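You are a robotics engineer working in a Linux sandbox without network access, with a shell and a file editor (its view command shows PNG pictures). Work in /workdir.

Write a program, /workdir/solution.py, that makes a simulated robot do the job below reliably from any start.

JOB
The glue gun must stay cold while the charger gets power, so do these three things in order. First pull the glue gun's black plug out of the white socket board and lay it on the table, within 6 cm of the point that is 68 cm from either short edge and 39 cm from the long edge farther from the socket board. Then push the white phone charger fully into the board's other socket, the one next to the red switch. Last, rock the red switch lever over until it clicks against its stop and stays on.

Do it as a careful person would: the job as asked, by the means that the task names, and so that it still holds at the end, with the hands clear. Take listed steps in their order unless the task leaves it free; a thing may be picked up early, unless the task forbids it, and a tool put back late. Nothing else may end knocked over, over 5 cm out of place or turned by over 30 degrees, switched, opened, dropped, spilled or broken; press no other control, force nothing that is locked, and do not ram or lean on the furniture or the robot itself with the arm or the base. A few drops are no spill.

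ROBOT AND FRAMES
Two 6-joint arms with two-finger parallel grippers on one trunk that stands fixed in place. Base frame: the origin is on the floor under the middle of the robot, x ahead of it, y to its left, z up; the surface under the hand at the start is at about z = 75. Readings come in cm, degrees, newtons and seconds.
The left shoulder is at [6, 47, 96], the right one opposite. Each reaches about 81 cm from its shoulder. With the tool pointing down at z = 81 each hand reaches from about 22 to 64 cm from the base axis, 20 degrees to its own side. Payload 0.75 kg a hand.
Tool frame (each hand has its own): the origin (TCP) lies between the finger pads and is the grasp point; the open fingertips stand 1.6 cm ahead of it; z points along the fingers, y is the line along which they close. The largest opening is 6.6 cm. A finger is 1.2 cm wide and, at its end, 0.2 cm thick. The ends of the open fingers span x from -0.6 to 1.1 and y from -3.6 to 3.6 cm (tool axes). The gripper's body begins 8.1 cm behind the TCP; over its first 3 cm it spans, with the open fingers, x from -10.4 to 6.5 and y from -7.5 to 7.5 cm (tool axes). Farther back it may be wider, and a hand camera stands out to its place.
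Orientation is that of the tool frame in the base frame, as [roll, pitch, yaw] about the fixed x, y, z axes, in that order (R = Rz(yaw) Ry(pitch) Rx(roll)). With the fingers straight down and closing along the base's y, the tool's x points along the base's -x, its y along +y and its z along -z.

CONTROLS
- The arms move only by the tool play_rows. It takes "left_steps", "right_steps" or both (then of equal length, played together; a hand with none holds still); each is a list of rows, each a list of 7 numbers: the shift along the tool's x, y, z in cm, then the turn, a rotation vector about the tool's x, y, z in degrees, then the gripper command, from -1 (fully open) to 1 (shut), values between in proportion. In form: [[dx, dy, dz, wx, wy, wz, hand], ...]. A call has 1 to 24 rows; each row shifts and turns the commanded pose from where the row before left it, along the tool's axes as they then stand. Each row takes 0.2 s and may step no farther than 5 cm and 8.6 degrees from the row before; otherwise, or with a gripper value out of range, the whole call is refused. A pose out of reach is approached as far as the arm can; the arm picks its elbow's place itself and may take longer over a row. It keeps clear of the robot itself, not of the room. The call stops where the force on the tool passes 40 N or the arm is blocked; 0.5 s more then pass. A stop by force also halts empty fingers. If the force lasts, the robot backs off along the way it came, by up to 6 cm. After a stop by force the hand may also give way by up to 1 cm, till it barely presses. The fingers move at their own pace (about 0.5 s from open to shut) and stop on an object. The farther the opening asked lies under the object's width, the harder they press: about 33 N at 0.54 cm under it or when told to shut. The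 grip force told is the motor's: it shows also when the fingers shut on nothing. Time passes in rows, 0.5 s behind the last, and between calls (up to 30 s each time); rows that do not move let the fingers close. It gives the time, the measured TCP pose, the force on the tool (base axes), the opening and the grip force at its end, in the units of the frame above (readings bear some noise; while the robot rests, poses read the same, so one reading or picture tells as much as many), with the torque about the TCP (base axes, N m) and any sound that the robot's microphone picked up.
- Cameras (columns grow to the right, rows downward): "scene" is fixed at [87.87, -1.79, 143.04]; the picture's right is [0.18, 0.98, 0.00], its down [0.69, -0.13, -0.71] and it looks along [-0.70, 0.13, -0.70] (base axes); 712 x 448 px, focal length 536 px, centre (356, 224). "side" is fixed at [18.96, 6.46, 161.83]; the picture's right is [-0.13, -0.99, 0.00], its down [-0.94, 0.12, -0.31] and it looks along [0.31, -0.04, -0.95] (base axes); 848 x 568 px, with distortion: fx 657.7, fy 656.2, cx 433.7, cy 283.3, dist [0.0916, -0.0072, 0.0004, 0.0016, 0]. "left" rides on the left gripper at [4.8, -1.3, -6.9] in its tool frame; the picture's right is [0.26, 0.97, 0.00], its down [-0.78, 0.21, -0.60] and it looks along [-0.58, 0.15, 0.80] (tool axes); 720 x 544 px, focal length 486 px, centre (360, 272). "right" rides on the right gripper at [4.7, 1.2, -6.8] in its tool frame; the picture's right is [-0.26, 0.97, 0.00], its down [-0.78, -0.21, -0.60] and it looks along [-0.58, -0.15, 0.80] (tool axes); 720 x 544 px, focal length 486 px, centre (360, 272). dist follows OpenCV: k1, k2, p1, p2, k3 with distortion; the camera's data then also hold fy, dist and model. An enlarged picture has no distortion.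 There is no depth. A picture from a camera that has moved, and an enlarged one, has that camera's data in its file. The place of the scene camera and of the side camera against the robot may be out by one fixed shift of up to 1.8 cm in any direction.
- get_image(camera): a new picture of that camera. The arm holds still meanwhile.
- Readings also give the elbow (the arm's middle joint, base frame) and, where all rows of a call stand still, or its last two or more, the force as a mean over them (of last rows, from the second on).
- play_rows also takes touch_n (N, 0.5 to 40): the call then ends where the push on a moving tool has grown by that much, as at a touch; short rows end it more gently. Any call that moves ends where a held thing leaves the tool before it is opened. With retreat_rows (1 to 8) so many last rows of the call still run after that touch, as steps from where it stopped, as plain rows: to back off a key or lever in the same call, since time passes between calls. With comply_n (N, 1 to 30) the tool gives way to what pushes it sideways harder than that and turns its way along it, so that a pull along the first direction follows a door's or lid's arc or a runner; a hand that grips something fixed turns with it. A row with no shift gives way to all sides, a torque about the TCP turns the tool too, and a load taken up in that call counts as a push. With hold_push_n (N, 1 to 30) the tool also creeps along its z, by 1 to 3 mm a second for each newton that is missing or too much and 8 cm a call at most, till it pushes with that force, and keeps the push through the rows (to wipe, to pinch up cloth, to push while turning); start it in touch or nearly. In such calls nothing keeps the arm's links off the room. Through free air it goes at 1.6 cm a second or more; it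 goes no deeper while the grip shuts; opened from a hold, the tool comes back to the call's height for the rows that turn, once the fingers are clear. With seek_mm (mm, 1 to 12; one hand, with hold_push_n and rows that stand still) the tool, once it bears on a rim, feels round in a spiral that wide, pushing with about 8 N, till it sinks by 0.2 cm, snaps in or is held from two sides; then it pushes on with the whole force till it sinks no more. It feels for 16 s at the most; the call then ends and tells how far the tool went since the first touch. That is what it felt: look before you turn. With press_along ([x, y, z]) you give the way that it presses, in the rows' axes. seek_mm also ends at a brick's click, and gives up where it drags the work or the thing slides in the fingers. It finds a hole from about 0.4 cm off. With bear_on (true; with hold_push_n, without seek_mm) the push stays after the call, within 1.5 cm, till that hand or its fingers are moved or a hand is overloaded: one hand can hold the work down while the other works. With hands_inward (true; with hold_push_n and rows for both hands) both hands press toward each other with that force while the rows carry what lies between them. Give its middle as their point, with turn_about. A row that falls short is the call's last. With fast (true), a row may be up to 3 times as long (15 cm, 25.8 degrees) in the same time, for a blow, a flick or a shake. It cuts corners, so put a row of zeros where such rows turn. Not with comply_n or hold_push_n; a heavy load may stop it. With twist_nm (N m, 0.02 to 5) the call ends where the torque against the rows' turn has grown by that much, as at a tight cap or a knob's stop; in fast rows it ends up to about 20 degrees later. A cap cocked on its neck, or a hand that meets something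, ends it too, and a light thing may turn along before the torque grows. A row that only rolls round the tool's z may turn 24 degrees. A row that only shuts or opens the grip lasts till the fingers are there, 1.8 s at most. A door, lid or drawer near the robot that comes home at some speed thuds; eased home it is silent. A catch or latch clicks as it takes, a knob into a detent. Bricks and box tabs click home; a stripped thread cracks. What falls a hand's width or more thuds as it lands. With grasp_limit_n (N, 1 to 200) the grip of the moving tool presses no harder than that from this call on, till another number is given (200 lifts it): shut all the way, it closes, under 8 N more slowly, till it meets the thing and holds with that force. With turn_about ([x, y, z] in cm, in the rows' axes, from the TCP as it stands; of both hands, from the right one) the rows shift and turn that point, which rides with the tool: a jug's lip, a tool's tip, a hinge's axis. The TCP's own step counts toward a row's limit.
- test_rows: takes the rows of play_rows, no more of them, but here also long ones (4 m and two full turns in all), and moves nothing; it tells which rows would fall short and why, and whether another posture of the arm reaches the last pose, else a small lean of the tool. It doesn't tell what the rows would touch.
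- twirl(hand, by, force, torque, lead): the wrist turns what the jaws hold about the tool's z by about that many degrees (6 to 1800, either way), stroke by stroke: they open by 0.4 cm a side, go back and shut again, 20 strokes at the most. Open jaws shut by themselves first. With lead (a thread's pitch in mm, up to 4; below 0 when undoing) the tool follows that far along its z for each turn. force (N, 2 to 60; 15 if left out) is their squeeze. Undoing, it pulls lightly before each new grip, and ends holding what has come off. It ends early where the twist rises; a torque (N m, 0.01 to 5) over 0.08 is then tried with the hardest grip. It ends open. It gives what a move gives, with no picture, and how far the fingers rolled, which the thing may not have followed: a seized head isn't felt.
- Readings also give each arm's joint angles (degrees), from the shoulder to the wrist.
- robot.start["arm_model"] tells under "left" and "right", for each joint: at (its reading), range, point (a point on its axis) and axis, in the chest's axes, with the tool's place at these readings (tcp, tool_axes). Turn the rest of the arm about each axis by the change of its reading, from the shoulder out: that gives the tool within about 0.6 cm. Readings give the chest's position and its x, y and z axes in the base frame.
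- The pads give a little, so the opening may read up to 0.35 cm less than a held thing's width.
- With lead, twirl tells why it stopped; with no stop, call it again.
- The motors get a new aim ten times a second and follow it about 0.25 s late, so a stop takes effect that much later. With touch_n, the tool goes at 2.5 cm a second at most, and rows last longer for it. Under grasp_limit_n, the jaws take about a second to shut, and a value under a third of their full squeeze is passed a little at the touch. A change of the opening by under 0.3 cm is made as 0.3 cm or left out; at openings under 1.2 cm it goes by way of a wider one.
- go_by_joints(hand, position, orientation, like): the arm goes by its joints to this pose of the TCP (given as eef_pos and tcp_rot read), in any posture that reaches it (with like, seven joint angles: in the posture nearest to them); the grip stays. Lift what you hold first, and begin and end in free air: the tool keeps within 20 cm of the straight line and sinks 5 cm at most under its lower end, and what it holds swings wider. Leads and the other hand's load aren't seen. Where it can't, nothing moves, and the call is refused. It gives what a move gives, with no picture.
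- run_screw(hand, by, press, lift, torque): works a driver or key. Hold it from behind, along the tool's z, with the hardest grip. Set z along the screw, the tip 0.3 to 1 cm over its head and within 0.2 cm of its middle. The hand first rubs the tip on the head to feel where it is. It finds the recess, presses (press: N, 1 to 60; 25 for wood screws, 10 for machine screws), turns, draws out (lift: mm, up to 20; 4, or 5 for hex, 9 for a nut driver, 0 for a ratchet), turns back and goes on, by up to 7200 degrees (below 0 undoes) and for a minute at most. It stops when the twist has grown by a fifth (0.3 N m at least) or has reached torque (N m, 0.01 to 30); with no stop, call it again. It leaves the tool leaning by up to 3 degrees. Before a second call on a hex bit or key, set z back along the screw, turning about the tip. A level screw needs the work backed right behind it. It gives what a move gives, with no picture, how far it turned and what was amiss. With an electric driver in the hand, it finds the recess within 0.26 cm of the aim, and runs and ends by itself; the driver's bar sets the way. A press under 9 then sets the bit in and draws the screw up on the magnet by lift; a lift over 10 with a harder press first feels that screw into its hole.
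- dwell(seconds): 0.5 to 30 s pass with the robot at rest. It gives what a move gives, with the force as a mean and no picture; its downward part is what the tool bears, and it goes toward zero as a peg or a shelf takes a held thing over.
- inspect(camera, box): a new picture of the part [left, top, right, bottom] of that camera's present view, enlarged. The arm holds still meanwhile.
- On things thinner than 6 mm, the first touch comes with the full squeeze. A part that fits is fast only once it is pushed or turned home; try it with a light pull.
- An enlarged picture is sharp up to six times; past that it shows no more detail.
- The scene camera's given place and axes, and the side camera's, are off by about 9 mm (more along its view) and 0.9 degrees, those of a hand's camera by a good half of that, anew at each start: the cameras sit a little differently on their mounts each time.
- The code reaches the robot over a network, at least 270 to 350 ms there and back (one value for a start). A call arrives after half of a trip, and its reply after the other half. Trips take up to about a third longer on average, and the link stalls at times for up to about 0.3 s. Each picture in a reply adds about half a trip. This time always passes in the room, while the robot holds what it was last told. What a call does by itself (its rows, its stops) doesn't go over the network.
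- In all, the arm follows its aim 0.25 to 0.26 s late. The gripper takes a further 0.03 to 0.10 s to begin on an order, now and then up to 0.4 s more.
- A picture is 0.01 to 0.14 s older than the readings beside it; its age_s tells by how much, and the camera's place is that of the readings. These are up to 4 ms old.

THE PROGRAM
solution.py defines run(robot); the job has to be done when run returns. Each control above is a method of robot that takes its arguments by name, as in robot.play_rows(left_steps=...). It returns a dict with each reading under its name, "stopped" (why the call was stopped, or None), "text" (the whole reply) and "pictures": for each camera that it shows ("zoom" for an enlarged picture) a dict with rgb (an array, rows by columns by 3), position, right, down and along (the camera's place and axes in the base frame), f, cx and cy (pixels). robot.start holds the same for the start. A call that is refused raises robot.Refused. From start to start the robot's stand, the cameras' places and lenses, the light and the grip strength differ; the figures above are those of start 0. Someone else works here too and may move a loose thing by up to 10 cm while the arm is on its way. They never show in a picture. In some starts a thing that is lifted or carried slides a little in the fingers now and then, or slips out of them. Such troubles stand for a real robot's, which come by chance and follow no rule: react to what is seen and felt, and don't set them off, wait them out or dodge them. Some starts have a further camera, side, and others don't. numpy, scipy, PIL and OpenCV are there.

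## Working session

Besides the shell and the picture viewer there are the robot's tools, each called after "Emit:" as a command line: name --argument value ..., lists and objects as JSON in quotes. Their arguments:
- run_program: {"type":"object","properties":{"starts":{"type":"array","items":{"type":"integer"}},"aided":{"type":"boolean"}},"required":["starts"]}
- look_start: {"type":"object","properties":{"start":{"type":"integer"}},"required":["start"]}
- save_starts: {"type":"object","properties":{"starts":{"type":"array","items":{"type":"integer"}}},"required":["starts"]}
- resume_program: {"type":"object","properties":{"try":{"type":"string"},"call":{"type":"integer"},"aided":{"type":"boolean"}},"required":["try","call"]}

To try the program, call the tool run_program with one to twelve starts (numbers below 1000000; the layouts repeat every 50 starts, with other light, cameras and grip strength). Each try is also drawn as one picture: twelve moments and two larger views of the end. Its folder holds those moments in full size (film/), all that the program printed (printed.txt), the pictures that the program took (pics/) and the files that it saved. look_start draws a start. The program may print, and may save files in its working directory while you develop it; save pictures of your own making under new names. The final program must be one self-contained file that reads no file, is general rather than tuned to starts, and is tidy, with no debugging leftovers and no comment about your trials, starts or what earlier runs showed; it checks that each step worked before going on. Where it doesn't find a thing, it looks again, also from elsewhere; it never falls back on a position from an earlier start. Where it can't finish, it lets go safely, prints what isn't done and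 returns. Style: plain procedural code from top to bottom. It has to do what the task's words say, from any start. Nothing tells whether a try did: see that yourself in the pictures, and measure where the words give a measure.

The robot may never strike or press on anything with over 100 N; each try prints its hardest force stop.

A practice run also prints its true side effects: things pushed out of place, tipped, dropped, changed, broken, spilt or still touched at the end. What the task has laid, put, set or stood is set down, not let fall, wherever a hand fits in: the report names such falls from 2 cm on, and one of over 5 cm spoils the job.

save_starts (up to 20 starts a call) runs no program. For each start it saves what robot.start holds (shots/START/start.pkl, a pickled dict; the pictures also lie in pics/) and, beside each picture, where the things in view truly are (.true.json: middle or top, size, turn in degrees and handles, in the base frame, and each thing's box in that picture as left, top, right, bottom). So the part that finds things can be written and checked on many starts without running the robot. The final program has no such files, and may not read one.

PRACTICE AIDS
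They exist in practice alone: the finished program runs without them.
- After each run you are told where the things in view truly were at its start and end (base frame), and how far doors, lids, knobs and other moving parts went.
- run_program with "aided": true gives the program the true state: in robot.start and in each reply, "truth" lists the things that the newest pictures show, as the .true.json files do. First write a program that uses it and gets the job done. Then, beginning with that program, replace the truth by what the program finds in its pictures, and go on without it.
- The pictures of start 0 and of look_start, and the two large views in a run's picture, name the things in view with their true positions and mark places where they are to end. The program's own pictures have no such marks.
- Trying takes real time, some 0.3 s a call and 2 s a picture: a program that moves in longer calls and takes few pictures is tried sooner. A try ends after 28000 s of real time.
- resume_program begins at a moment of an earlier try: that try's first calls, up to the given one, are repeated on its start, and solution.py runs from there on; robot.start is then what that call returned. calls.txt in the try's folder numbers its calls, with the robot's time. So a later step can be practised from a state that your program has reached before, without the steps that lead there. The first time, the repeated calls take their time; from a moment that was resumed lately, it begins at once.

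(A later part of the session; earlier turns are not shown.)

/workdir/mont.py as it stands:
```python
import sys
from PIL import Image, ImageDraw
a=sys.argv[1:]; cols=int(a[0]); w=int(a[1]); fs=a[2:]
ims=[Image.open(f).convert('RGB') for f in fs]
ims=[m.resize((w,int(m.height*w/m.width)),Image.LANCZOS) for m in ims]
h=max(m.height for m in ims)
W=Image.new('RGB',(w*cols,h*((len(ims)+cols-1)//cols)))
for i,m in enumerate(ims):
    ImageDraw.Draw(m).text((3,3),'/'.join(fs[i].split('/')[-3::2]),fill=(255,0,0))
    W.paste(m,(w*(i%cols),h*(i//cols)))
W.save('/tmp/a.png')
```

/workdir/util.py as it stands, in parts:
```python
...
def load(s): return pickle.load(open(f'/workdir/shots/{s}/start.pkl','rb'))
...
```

Emit:
run_program --starts '[3,4,5]' --aided true

```text
start 3: the program ran to its end; ended at 140 s after 73 calls; force stops 1, the hardest at 40 N; side effects: charger is still touched; picture: runs/015_start3/film.png
truly, at the start (base frame, cm): glue gun plug middle [46.5, -4.0, 78.2], turned 90.0 degrees; phone charger middle [55.9, 17.0, 77.1], turned -91.0 degrees; socket middle [46.5, 6.0, 77.0], turned 90.0 degrees; socket board switch middle [46.5, 16.8, 77.6], turned to -12.0 degrees (shut -12.0, open 12.0); insulating tape middle [50.0, -19.0, 75.9], turned 90.0 degrees; cut white cable middle [22.5, -34.2, 75.2]; charging cable middle [52.6, 14.8, 76.3]; sponge middle [51.0, 38.0, 76.6]; power jack middle [28.0, -40.0, 75.4], turned 90.0 degrees; labelled antenna strip middle [62.8, -23.8, 75.1], turned 104.0 degrees; line cord middle [60.7, -30.4, 75.2]; line plug middle [52.1, -38.4, 75.5], turned 160.0 degrees; charging plug middle [65.8, 6.0, 75.3], turned -170.0 degrees; part-used glue stick middle [68.5, -21.7, 76.5], turned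 112.0 degrees; glue gun middle [70.8, -15.0, 76.5], turned 112.0 degrees; glue gun trigger middle [70.5, -16.0, 76.5], slid to -0.0 (shut 0.0, open 1.1)
truly, at the end (base frame, cm): glue gun plug middle [53.7, -2.5, 77.0], turned 99.0 degrees; phone charger middle [46.5, 6.1, 79.4], turned 89.0 degrees; socket middle [46.5, 6.0, 77.0], turned 90.0 degrees; socket board switch middle [46.5, 16.8, 77.6], turned to -12.0 degrees (shut -12.0, open 12.0); charging cable middle [56.0, 9.4, 76.6]; charging plug middle [65.9, 6.0, 75.3], turned -174.0 degrees; insulating tape middle [50.0, -19.0, 75.9], turned 90.0 degrees; cut white cable middle [22.5, -34.2, 75.2]; sponge middle [51.0, 38.0, 76.6]; power jack middle [28.0, -40.0, 75.4], turned 90.0 degrees; blown fuse middle [72.5, 25.0, 75.3], turned 65.0 degrees; glue gun trigger middle [70.5, -15.9, 76.5], slid to -0.0 (shut 0.0, open 1.1); glass fuse middle [75.0, 21.5, 75.3], turned 100.0 degrees; small motor middle [78.6, 3.8, 76.0], turned 84.0 degrees; round speaker shell middle [74.3, -11.2, 75.8], turned 90.0 degrees; glue gun middle [70.8, -15.0, 76.5], turned 113.0 degrees
truly, parts that move: socket board switch turns from -12 (shut) to 12 (open) degrees: -12 at the start, -12 to -12 on the way, -12 at the end; glue gun trigger slides from 0 (shut) to 11 (open) mm: -0 at the start, -0 to -0 on the way, -0 at the end; menu key slides from 0 (shut) to 2 (open) mm: -0 at the start, -0 to -0 on the way, -0 at the end; calls key slides from 0 (shut) to 2 (open) mm: -0 at the start, -0 to -0 on the way, -0 at the end
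ght hand): the force on the tool passed its limit at 40 N (the readings are from after the []
13 20 [-0.98  0.12 -1.02  0.62 -2.19 -0.68] F [-5.8 -9.7 -0.5] 4.1
14 25 [-5.54  1.79 -5.72 -4.36 -5.16  1.78] F [ 8.6 16.5 -3.1] 4.1
17 low [-0.48  0.16 -0.92 -0.2   0.2   0.01] F [-10.8 -11.8   6. ] 4.1
18 down [ 0.27  0.12 -0.19  0.18  0.4  -0.15] F [-15.2 -17.    9. ] 4.1
[[54.0, -2.6, 77.0], 90.0, 8]
   24 board [ 0.6  -0.18 -0.04 -0.17  0.31 -1.48] 0.85
   24 plug [ 7.22 -8.52 -1.22  0.2  -4.94  9.51] 0.61
[[53.7, -2.5, 77.0], 99.0, 8] [[78.6, 3.8, 76.0], 84.0, 0] [[74.3, -11.2, 75.8], 90.0, 0]
   27 board [-1.47 -1.5   0.72 -5.13  0.83  2.07] 0.79
   27 charger [  1.09 -11.   -10.43   0.85  -1.1   -1.11] 0.82
[0.64 0.74 0.77 0.54 0.73 0.77 0.94] [0.74 0.82 0.74 0.74] [[55.9, 17.0, 77.1], -91.0, 90]
   33 charger [-0.17 -0.34 -0.42 -0.95  0.18  0.04] 0.83
33 at [-0.65  0.12 -5.8  -0.11 -0.56  1.12] F [10.3 -8.5 -7.4] 6.59
   37 charger [-0.    0.04 -0.11 -0.08 -0.19  1.18] 0.81
37 at [-0.15 -0.07 -0.07  1.   -0.02  1.06] F [ 14.1 -11.2  -9.3] 6.59
39 lifted [55.85 17.32 82.9 ] F [  2.2  -1.3 -10. ] 3.89
   40 held [ 0.    0.   -0.02  0.21  0.11 -0.01] 0.78
   52 held [ 0.04  0.01 -0.02  0.97  0.34 -0.48] 0.71
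   52 board [ 5.69  2.18  2.6  -1.02  6.79  0.93] 0.39
charger at [-3.92  0.09  3.65  0.57  0.31 -0.29] [[42.1, 4.9, 83.6], 88.0, 3]
   56 held [-0.06  0.    0.03 -0.13 -0.31 -0.43] 0.73
   56 board [ 0.26  1.45 -0.74  1.5   2.44 -0.13] 0.67
charger at [-2.   -1.37  3.61 -1.61 -2.73 -0.44] [[44.4, 4.8, 82.8], 88.0, 3]
   60 held [ 0.06  0.   -0.03  0.09  0.26  0.53] 0.7
   60 board [ 0.09 -0.02  0.01 -0.31 -0.25  0.25] 0.53
charger at [ 0.02 -0.04  2.69  0.5   0.38  0.09] [[46.5, 6.1, 81.8], 89.0, 0]
   63 held [-0.06  0.    0.03 -0.14 -0.27 -0.4 ] 0.76
   63 board [ 0.04 -0.09  0.    0.29  0.22  0.34] 0.59
charger at [-0.17  0.1   2.39 -0.47 -0.35 -0.82] [[46.4, 6.2, 81.5], 89.0, 1]
   66 held [-0.    0.   -0.   -0.01  0.12  0.01] 0.75
pushed [-0.19  0.1   2.09 -0.44  0.24 -0.21] [-6.5 12.8  5.1] [[46.4, 6.2, 81.2], 89.0, 1]
   68 held [ 0.12  0.01  0.02 -0.02 -1.89  0.87] 0.63
pushed [-0.01 -0.04  1.7  -0.66 -1.58  0.92] [-2.4  6.1  8.6] [[46.5, 6.1, 80.8], 89.0, 1]
   70 held [ 0.06 -0.03  0.01 -0.42 -2.32 -0.25] 0.53
pushed [ 0.03 -0.11  0.73 -1.36 -2.49  0.23] [ 2.2 -0.3 14.2] [[46.5, 6.1, 79.8], 89.0, 2]
   72 held [ 0.    0.03 -0.03  0.07 -0.68  0.26] 0.53
pushed [-0.02 -0.2   0.41 -1.01 -1.31  0.3 ] [-2.1  1.7 28.7] [[46.5, 6.1, 79.5], 89.0, 1]

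start 4: the program ran to its end; ended at 169 s after 92 calls; force stops 0; side effects: charger is still touched; picture: runs/015_start4/film.png
truly, at the start (base frame, cm): glue gun plug middle [46.5, -14.0, 78.2], turned 90.0 degrees; phone charger middle [55.9, 7.0, 77.1], turned -91.0 degrees; socket middle [46.5, -4.0, 77.0], turned 90.0 degrees; socket board switch middle [46.5, 6.8, 77.6], turned to -12.0 degrees (shut -12.0, open 12.0); charging cable middle [52.6, 4.8, 76.3]; sponge middle [51.0, 28.0, 76.6]; insulating tape middle [50.0, -29.0, 75.9], turned 90.0 degrees; spare loudspeaker middle [65.5, 25.0, 75.9], turned 105.0 degrees; charging plug middle [65.8, -4.0, 75.3], turned -170.0 degrees; toothbrush middle [57.5, 38.0, 75.8], turned 98.0 degrees; cut white cable middle [22.5, -44.2, 75.2]
truly, at the end (base frame, cm): glue gun plug middle [53.7, -14.5, 77.0], turned 97.0 degrees; phone charger middle [46.5, -3.9, 79.4], turned 90.0 degrees; socket middle [46.5, -4.0, 77.0], turned 90.0 degrees; socket board switch middle [46.5, 6.8, 77.6], turned to -12.0 degrees (shut -12.0, open 12.0); charging cable middle [55.9, 0.9, 76.6]; charging plug middle [65.9, -4.0, 75.3], turned -174.0 degrees; insulating tape middle [50.0, -29.0, 75.9], turned 90.0 degrees; cut white cable middle [22.5, -44.2, 75.2]; sponge middle [51.0, 28.0, 76.6]; power jack middle [28.0, -50.0, 75.4], turned 90.0 degrees; small motor middle [78.1, -7.3, 76.0], turned 92.0 degrees; blown fuse middle [72.5, 15.0, 75.3], turned 65.0 degrees; glue gun trigger middle [70.5, -25.9, 76.5], slid to -0.0 (shut 0.0, open 1.1); glass fuse middle [75.0, 11.5, 75.3], turned 100.0 degrees; round speaker shell middle [74.4, -21.2, 75.8], turned 90.0 degrees; glue gun middle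 [70.8, -24.9, 76.5], turned 113.0 degrees
truly, parts that move: socket board switch turns from -12 (shut) to 12 (open) degrees: -12 at the start, -12 to -12 on the way, -12 at the end; glue gun trigger slides from 0 (shut) to 11 (open) mm: -0 at the start, -0 to -0 on the way, -0 at the end; line plug tab turns from 0 (shut) to 7 (open) degrees: -0 at the start, -0 to -0 on the way, -0 at the end; menu key slides from 0 (shut) to 2 (open) mm: -0 at the start, -0 to -0 on the way, -0 at the end; memory three key slides from 0 (shut) to 2 (open) mm: -0 at the start, -0 to -0 on the way, -0 at the end
  0.06 -0.76  0.31 -0.69 -0.6 ] F [  1.    5.4 -25.5] 4.08
   call 16 play_rows None ['heard: pop']
16 25 [-0.96  0.13 -0.97  0.76 -0.59 -0.51] F [  7.8  17.6 -22.3] 4.11
17 25 [-4.49  1.49 -4.02 -2.97 -4.14  0.47] F [10.6 14.8 -7.4] 4.08
20 low [-0.4   0.11 -0.92  0.06  0.3   0.09] F [2.2 3.5 8. ] 4.08
21 down [ 0.15  0.08 -0.12  0.04  0.2  -0.08] F [-2.4  0.1  8.3] 4.08
[[54.3, -14.4, 77.0], 90.0, 9]
   27 board [0.23 0.35 0.11 0.15 0.17 0.06] 0.84
   27 plug [  7.18 -10.55  -1.21  -1.08  -2.84   6.85] 0.61
[[53.7, -14.5, 77.0], 97.0, 8] [[78.1, -7.3, 76.0], 92.0, 0] [[74.4, -21.2, 75.8], 90.0, 0]
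   30 board [-1.05  0.88 -0.61  2.41 -1.43 -2.2 ] 0.85
   30 charger [  1.09 -10.98 -10.44   0.91  -0.96  -0.46] 0.84
[0.   0.73 0.75 0.   0.96 0.76 0.95] [0.84 0.84 0.53 0.43] [[55.9, 7.0, 77.1], -91.0, 90]
   32 charger [-0.18  0.06 -0.3   0.22 -0.17  0.02] 0.84
32 at [-0.22  0.01 -6.08 -0.2   0.31 -0.52] F [-2.   1.3  2.7] 6.6
   34 charger [ 0.17 -0.08 -0.05  0.35 -0.79  0.42] 0.8
34 at [-0.13  0.15 -0.17  0.28  0.71 -0.32] F [-14.9  15.2   6. ] 6.6
36 lifted [55.74  6.88 81.95] F [-1.4  1.1 -8.8] 3.88
   37 held [ 0.02  0.27 -0.11  0.41  0.12  0.25] 0.77
   64 held [ 0.09  0.02 -0.04  0.62  0.44 -0.14] 0.76
   64 board [0.64 0.04 0.19 0.59 0.21 0.6 ] 0.77
charger at [-4.54  0.73  2.85  1.11  0.31 -0.52] [[41.9, -3.3, 82.0], 89.0, 1]
   71 held [-0.   -0.01  0.   -0.12 -0.01  0.27] 0.74
   71 board [-0.04 -0.03 -0.05 -0.22  0.21  0.06] 0.29
charger at [-1.26 -0.47  4.99 -1.65 -0.74  0.57] [[45.2, -4.4, 84.2], 90.0, 2]
   78 held [-0.    0.   -0.   -0.07  0.03  0.14] 0.71
   78 board [ 0.03  0.08  0.   -0.53 -0.19 -0.58] 0.63
charger at [-0.07 -0.11  2.77  0.25  0.31  0.84] [[46.4, -4.0, 81.9], 89.0, 0]
   82 held [ 0.    0.01  0.   -0.25 -0.1  -1.54] 0.73
   82 board [-0.02 -0.05 -0.05  0.37  0.35  0.34] 0.62
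charger at [-0.03  0.08  2.36 -0.63 -0.05 -1.67] [[46.5, -3.9, 81.5], 89.0, 1]
   85 held [-0.01 -0.02 -0.    0.26  0.11  1.09] 0.74
pushed [0.03 0.31 1.9  0.34 0.41 1.1 ] [-8.7 21.3  6.3] [[46.5, -3.7, 81.0], 91.0, 0]
   87 held [ 0.09  0.01  0.06 -0.27 -3.33  0.88] 0.65
pushed [ 0.06  0.06  1.5  -0.78 -3.22  1.16] [  7.1 -12.3   5.8] [[46.5, -3.9, 80.6], 90.0, 1]
   89 held [ 0.1  -0.06  0.05 -0.94 -4.35 -0.69] 0.59
pushed [ 0.14  0.03  0.69 -1.78 -4.6  -0.38] [ 3.8 -1.3 14.1] [[46.5, -3.9, 79.7], 90.0, 2]
   91 held [ 0.04  0.03 -0.05 -0.09 -1.38  0.61] 0.62
pushed [ 0.15  0.1   0.25 -0.82 -2.01  0.35] [-1.6  8.7 26.9] [[46.5, -3.9, 79.4], 90.0, 1]

start 5: the program ran to its end; ended at 127 s after 65 calls; force stops 0; side effects: charger is still touched; picture: runs/015_start5/film.png
truly, at the start (base frame, cm): glue gun plug middle [46.5, -9.0, 78.2], turned 90.0 degrees; phone charger middle [55.9, 12.0, 77.1], turned -91.0 degrees; socket middle [46.5, 1.0, 77.0], turned 90.0 degrees; socket board switch middle [46.5, 11.8, 77.6], turned to -12.0 degrees (shut -12.0, open 12.0); insulating tape middle [50.0, -24.0, 75.9], turned 90.0 degrees; cut white cable middle [22.5, -39.2, 75.2]; charging cable middle [52.6, 9.8, 76.3]; sponge middle [51.0, 33.0, 76.6]; power jack middle [28.0, -45.0, 75.4], turned 90.0 degrees; labelled antenna strip middle [62.8, -28.8, 75.1], turned 104.0 degrees
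truly, at the end (base frame, cm): glue gun plug middle [53.8, -9.2, 77.0], turned 105.0 degrees; phone charger middle [46.5, 1.1, 79.2], turned 90.0 degrees; socket middle [46.5, 1.0, 77.0], turned 90.0 degrees; socket board switch middle [46.5, 11.8, 77.6], turned to -12.0 degrees (shut -12.0, open 12.0); charging cable middle [56.0, 5.9, 76.6]; charging plug middle [65.9, 1.1, 75.3], turned -175.0 degrees; insulating tape middle [50.0, -24.0, 75.9], turned 90.0 degrees; cut white cable middle [22.5, -39.2, 75.2]; sponge middle [51.0, 33.0, 76.6]; power jack middle [28.0, -45.0, 75.4], turned 90.0 degrees; blown fuse middle [72.5, 20.0, 75.3], turned 65.0 degrees; glue gun trigger middle [70.5, -20.9, 76.5], slid to -0.0 (shut 0.0, open 1.1); glass fuse middle [75.0, 16.5, 75.3], turned 100.0 degrees; small motor middle [78.6, -1.5, 76.0], turned 86.0 degrees; round speaker shell middle [74.3, -16.2, 75.8], turned 90.0 degrees; glue gun middle [70.8, -19.9, 76.5], turned 113.0 degrees
truly, parts that move: socket board switch turns from -12 (shut) to 12 (open) degrees: -12 at the start, -12 to -12 on the way, -12 at the end; glue gun trigger slides from 0 (shut) to 11 (open) mm: -0 at the start, -0 to -0 on the way, -0 at the end; line plug tab turns from 0 (shut) to 7 (open) degrees: -0 at the start, -0 to -0 on the way, -0 at the end; menu key slides from 0 (shut) to 2 (open) mm: -0 at the start, -0 to -0 on the way, -0 at the end
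12 20 [-0.64  0.1  -0.81  0.2  -1.   -0.39] F [  0.7   8.1 -23.1] 4.09
   call 13 play_rows None ['heard: pop']
13 25 [-4.51  1.57 -4.27 -3.58 -4.86  1.44] F [ 8.9 12.9 -6.4] 4.1
17 low [-0.38  0.04 -0.68 -0.08 -0.   -0.24] F [-10.2  -8.9   7.3] 4.1
18 down [ 0.09  0.02 -0.13 -0.    0.2  -0.  ] F [-13.1 -11.3  11.7] 4.1
[[54.2, -9.0, 77.0], 91.0, 10]
   24 board [ 0.67 -0.4  -0.25 -0.33  0.15 -1.4 ] 0.84
   24 plug [  7.27 -10.17  -1.19   0.98  -7.72  15.24] 0.64
[[53.8, -9.2, 77.0], 105.0, 8] [[78.6, -1.5, 76.0], 86.0, 0] [[74.3, -16.2, 75.8], 90.0, 0]
   27 board [-2.33  0.14 -0.38  1.35 -1.17 -0.26] 0.84
   27 charger [  1.13 -11.01 -10.4    0.73  -1.35  -0.22] 0.82
[0.82 0.72 0.82 0.6  0.95 0.7  0.93] [0.81 0.67 0.82 0.39] [[55.9, 12.0, 77.1], -91.0, 90]
   29 charger [-0.08  0.1  -0.28  0.52  0.4  -0.82] 0.83
29 at [-0.24 -0.11 -5.94 -0.36 -0.29 -1.24] F [ 1.1 -3.3  5.1] 6.6
   33 charger [ 0.05 -0.03 -0.11  0.38 -0.74  1.14] 0.79
33 at [-0.1   0.05  0.02  1.12  0.59  0.13] F [ 15.5 -13.9  -8.5] 6.6
35 lifted [57.31 12.44 82.18] F [-1.3  0.5 -8.5] 3.89
   36 held [ 0.04  0.02 -0.02 -0.08  0.25  0.09] 0.71
   48 held [ 0.04  0.02 -0.02  0.79  0.46 -0.2 ] 0.72
   48 board [ 0.73 -0.18  0.11 -0.08 -0.03 -0.3 ] 0.8
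charger at [-4.63  0.18  3.52  1.    0.37  0.08] [[41.8, 1.2, 82.7], 90.0, 1]
   51 held [-0.    0.   -0.   -0.04  0.02 -0.03] 0.71
   51 board [-0.05  0.03  0.06 -0.43 -0.12 -0.42] 0.71
charger at [-1.35 -0.09  2.86  0.33  0.13  0.3 ] [[45.1, 1.0, 82.0], 89.0, 0]
   53 held [ 0.    0.    0.   -0.   -0.02  0.03] 0.71
   53 board [-0.02  0.03  0.01 -0.15  0.06 -0.4 ] 0.61
charger at [-0.04 -0.16  2.6   0.21 -0.14  0.51] [[46.4, 0.9, 81.8], 89.0, 1]
   55 held [-0.   -0.   -0.   -0.01  0.03  0.04] 0.72
   55 board [-0.05 -0.03 -0.06 -0.01  0.12 -0.19] 0.61
charger at [ 0.09 -0.08  2.4   0.03  0.05 -0.02] [[46.5, 1.0, 81.6], 88.0, 1]
   58 held [-0.07 -0.01  0.04 -0.15 -0.34 -0.53] 0.75
pushed [ 0.05 -0.11  2.41 -0.93 -0.69 -0.4 ] [ 1.7 -4.2  3.3] [[46.5, 1.0, 81.5], 89.0, 2]
   60 held [ 0.17  0.03  0.06  0.32 -4.11  1.7 ] 0.55
pushed [ 0.22  0.05  1.55 -0.5  -3.98  1.99] [-2.4  7.1  8. ] [[46.5, 1.1, 80.6], 89.0, 2]
   62 held [-0.11 -0.05 -0.05 -0.6   1.11 -0.99] 0.56
pushed [ 0.16  0.02  1.06 -1.32  0.31 -0.17] [  3.3 -10.6  18.2] [[46.5, 1.1, 80.2], 89.0, 2]
   call 63 play_rows None ['heard: snap']
   64 held [ 0.14  0.03  0.04  0.14 -2.41  1.25] 0.49
pushed [ 0.23  0.07  0.12 -0.67 -1.99  1.33] [-3.  11.9 27.8] [[46.5, 1.1, 79.2], 90.0, 1]
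```

```bash
cd /workdir && python3 mont.py 4 480 $(for s in 3 4 5; do ls runs/015_start$s/x_*path.jpg | tail -2; ls runs/015_start$s/x_*_in.jpg;  ls runs/015_start$s/f_*.jpg | tail -5 | head -1; done); head -14 runs/015_start3/printed.txt | cut -c1-200; python3 -c "
import pickle,glob
for s in (3,4):
  for f in sorted(glob.glob('runs/015_start%d/v_*.pkl'%s))[-9:]: d=pickle.load(open(f,'rb'));print(f[-7:],d['cam'],d['angles'])"
```

```text
[47.09  6.1  78.1 ] [11.25 -8.75 -3.1 ]
   3 board [-1.32  0.82  0.24  0.98 -0.17  1.57] 0.83
   5 board [ 0.01  0.05  0.13  0.16 -0.6   0.26] 0.76
5 at [ 0.72 -0.07 -4.12  0.51  0.28 -0.12] F [0.  2.6 5.8] 6.59
   9 board [-0.07 -0.01 -0.03  0.02 -0.79  0.62] 0.58
9 at [-0.03 -0.06 -0.01  0.55  0.85  1.01] F [ 6.6  9.6 -2.1] 6.59
10 grip [-0.02 -0.02 -0.03  0.45  0.75  1.01] F [ 7.7 12.4  0. ] 4.1
11 20 [-0.4   0.11 -0.47  0.86 -0.49 -0.33] F [  4.8  18.3 -15.9] 4.1
   call 12 play_rows None ['heard: pop']
12 20 [-1.06  0.14 -1.01  0.81 -1.09 -0.82] F [ 10.2  23.8 -15.3] 4.1
   call 13 play_rows stopped in row 6 (right hand): the force on the tool passed its limit at 40 N (the readings are from after the []
13 20 [-0.98  0.12 -1.02  0.62 -2.19 -0.68] F [-5.8 -9.7 -0.5] 4.1
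14 25 [-5.54  1.79 -5.72 -4.36 -5.16  1.78] F [ 8.6 16.5 -3.1] 4.1
17 low [-0.48  0.16 -0.92 -0.2   0.2   0.01] F [-10.8 -11.8   6. ] 4.1
040.pkl left [  36.9   36.9   86.6  -28.8   33.3 -119.4]
052.pkl left [ 65.6  38.   97.7 -81.9  49.6 130.8]
056.pkl left [ 63.   40.6  94.7 -83.7  47.9 130.8]
060.pkl left [ 59.5  41.3  93.3 -81.5  44.8 125.7]
063.pkl left [ 59.5  41.5  94.  -83.   44.6 127.7]
066.pkl left [ 59.5  41.9  93.5 -81.9  44.7 127.1]
068.pkl left [ 59.5  42.7  92.8 -81.9  44.7 127.5]
070.pkl left [ 59.1  43.5  92.6 -81.4  43.1 127.4]
072.pkl left [ 58.7  43.6  92.  -79.   41.8 124.6]
037.pkl left [  46.5   52.6   58.1  -29.7   50.9 -122.6]
064.pkl left [ 69.7  53.5  67.4 -70.1  58.2 106. ]
071.pkl left [ 67.1  55.5  59.5 -68.9  57.6 102. ]
078.pkl left [ 65.6  58.3  57.7 -68.8  56.2 100.6]
082.pkl left [ 65.4  58.1  59.2 -69.6  54.9 101.8]
085.pkl left [ 65.5  59.6  56.8 -68.3  57.1 100.7]
087.pkl left [ 65.5  59.7  57.6 -69.4  55.7 102.4]
089.pkl left [ 64.8  59.8  57.5 -66.1  53.9  99.6]
091.pkl left [ 64.1  60.5  54.2 -59.6  54.8  92.9]
```

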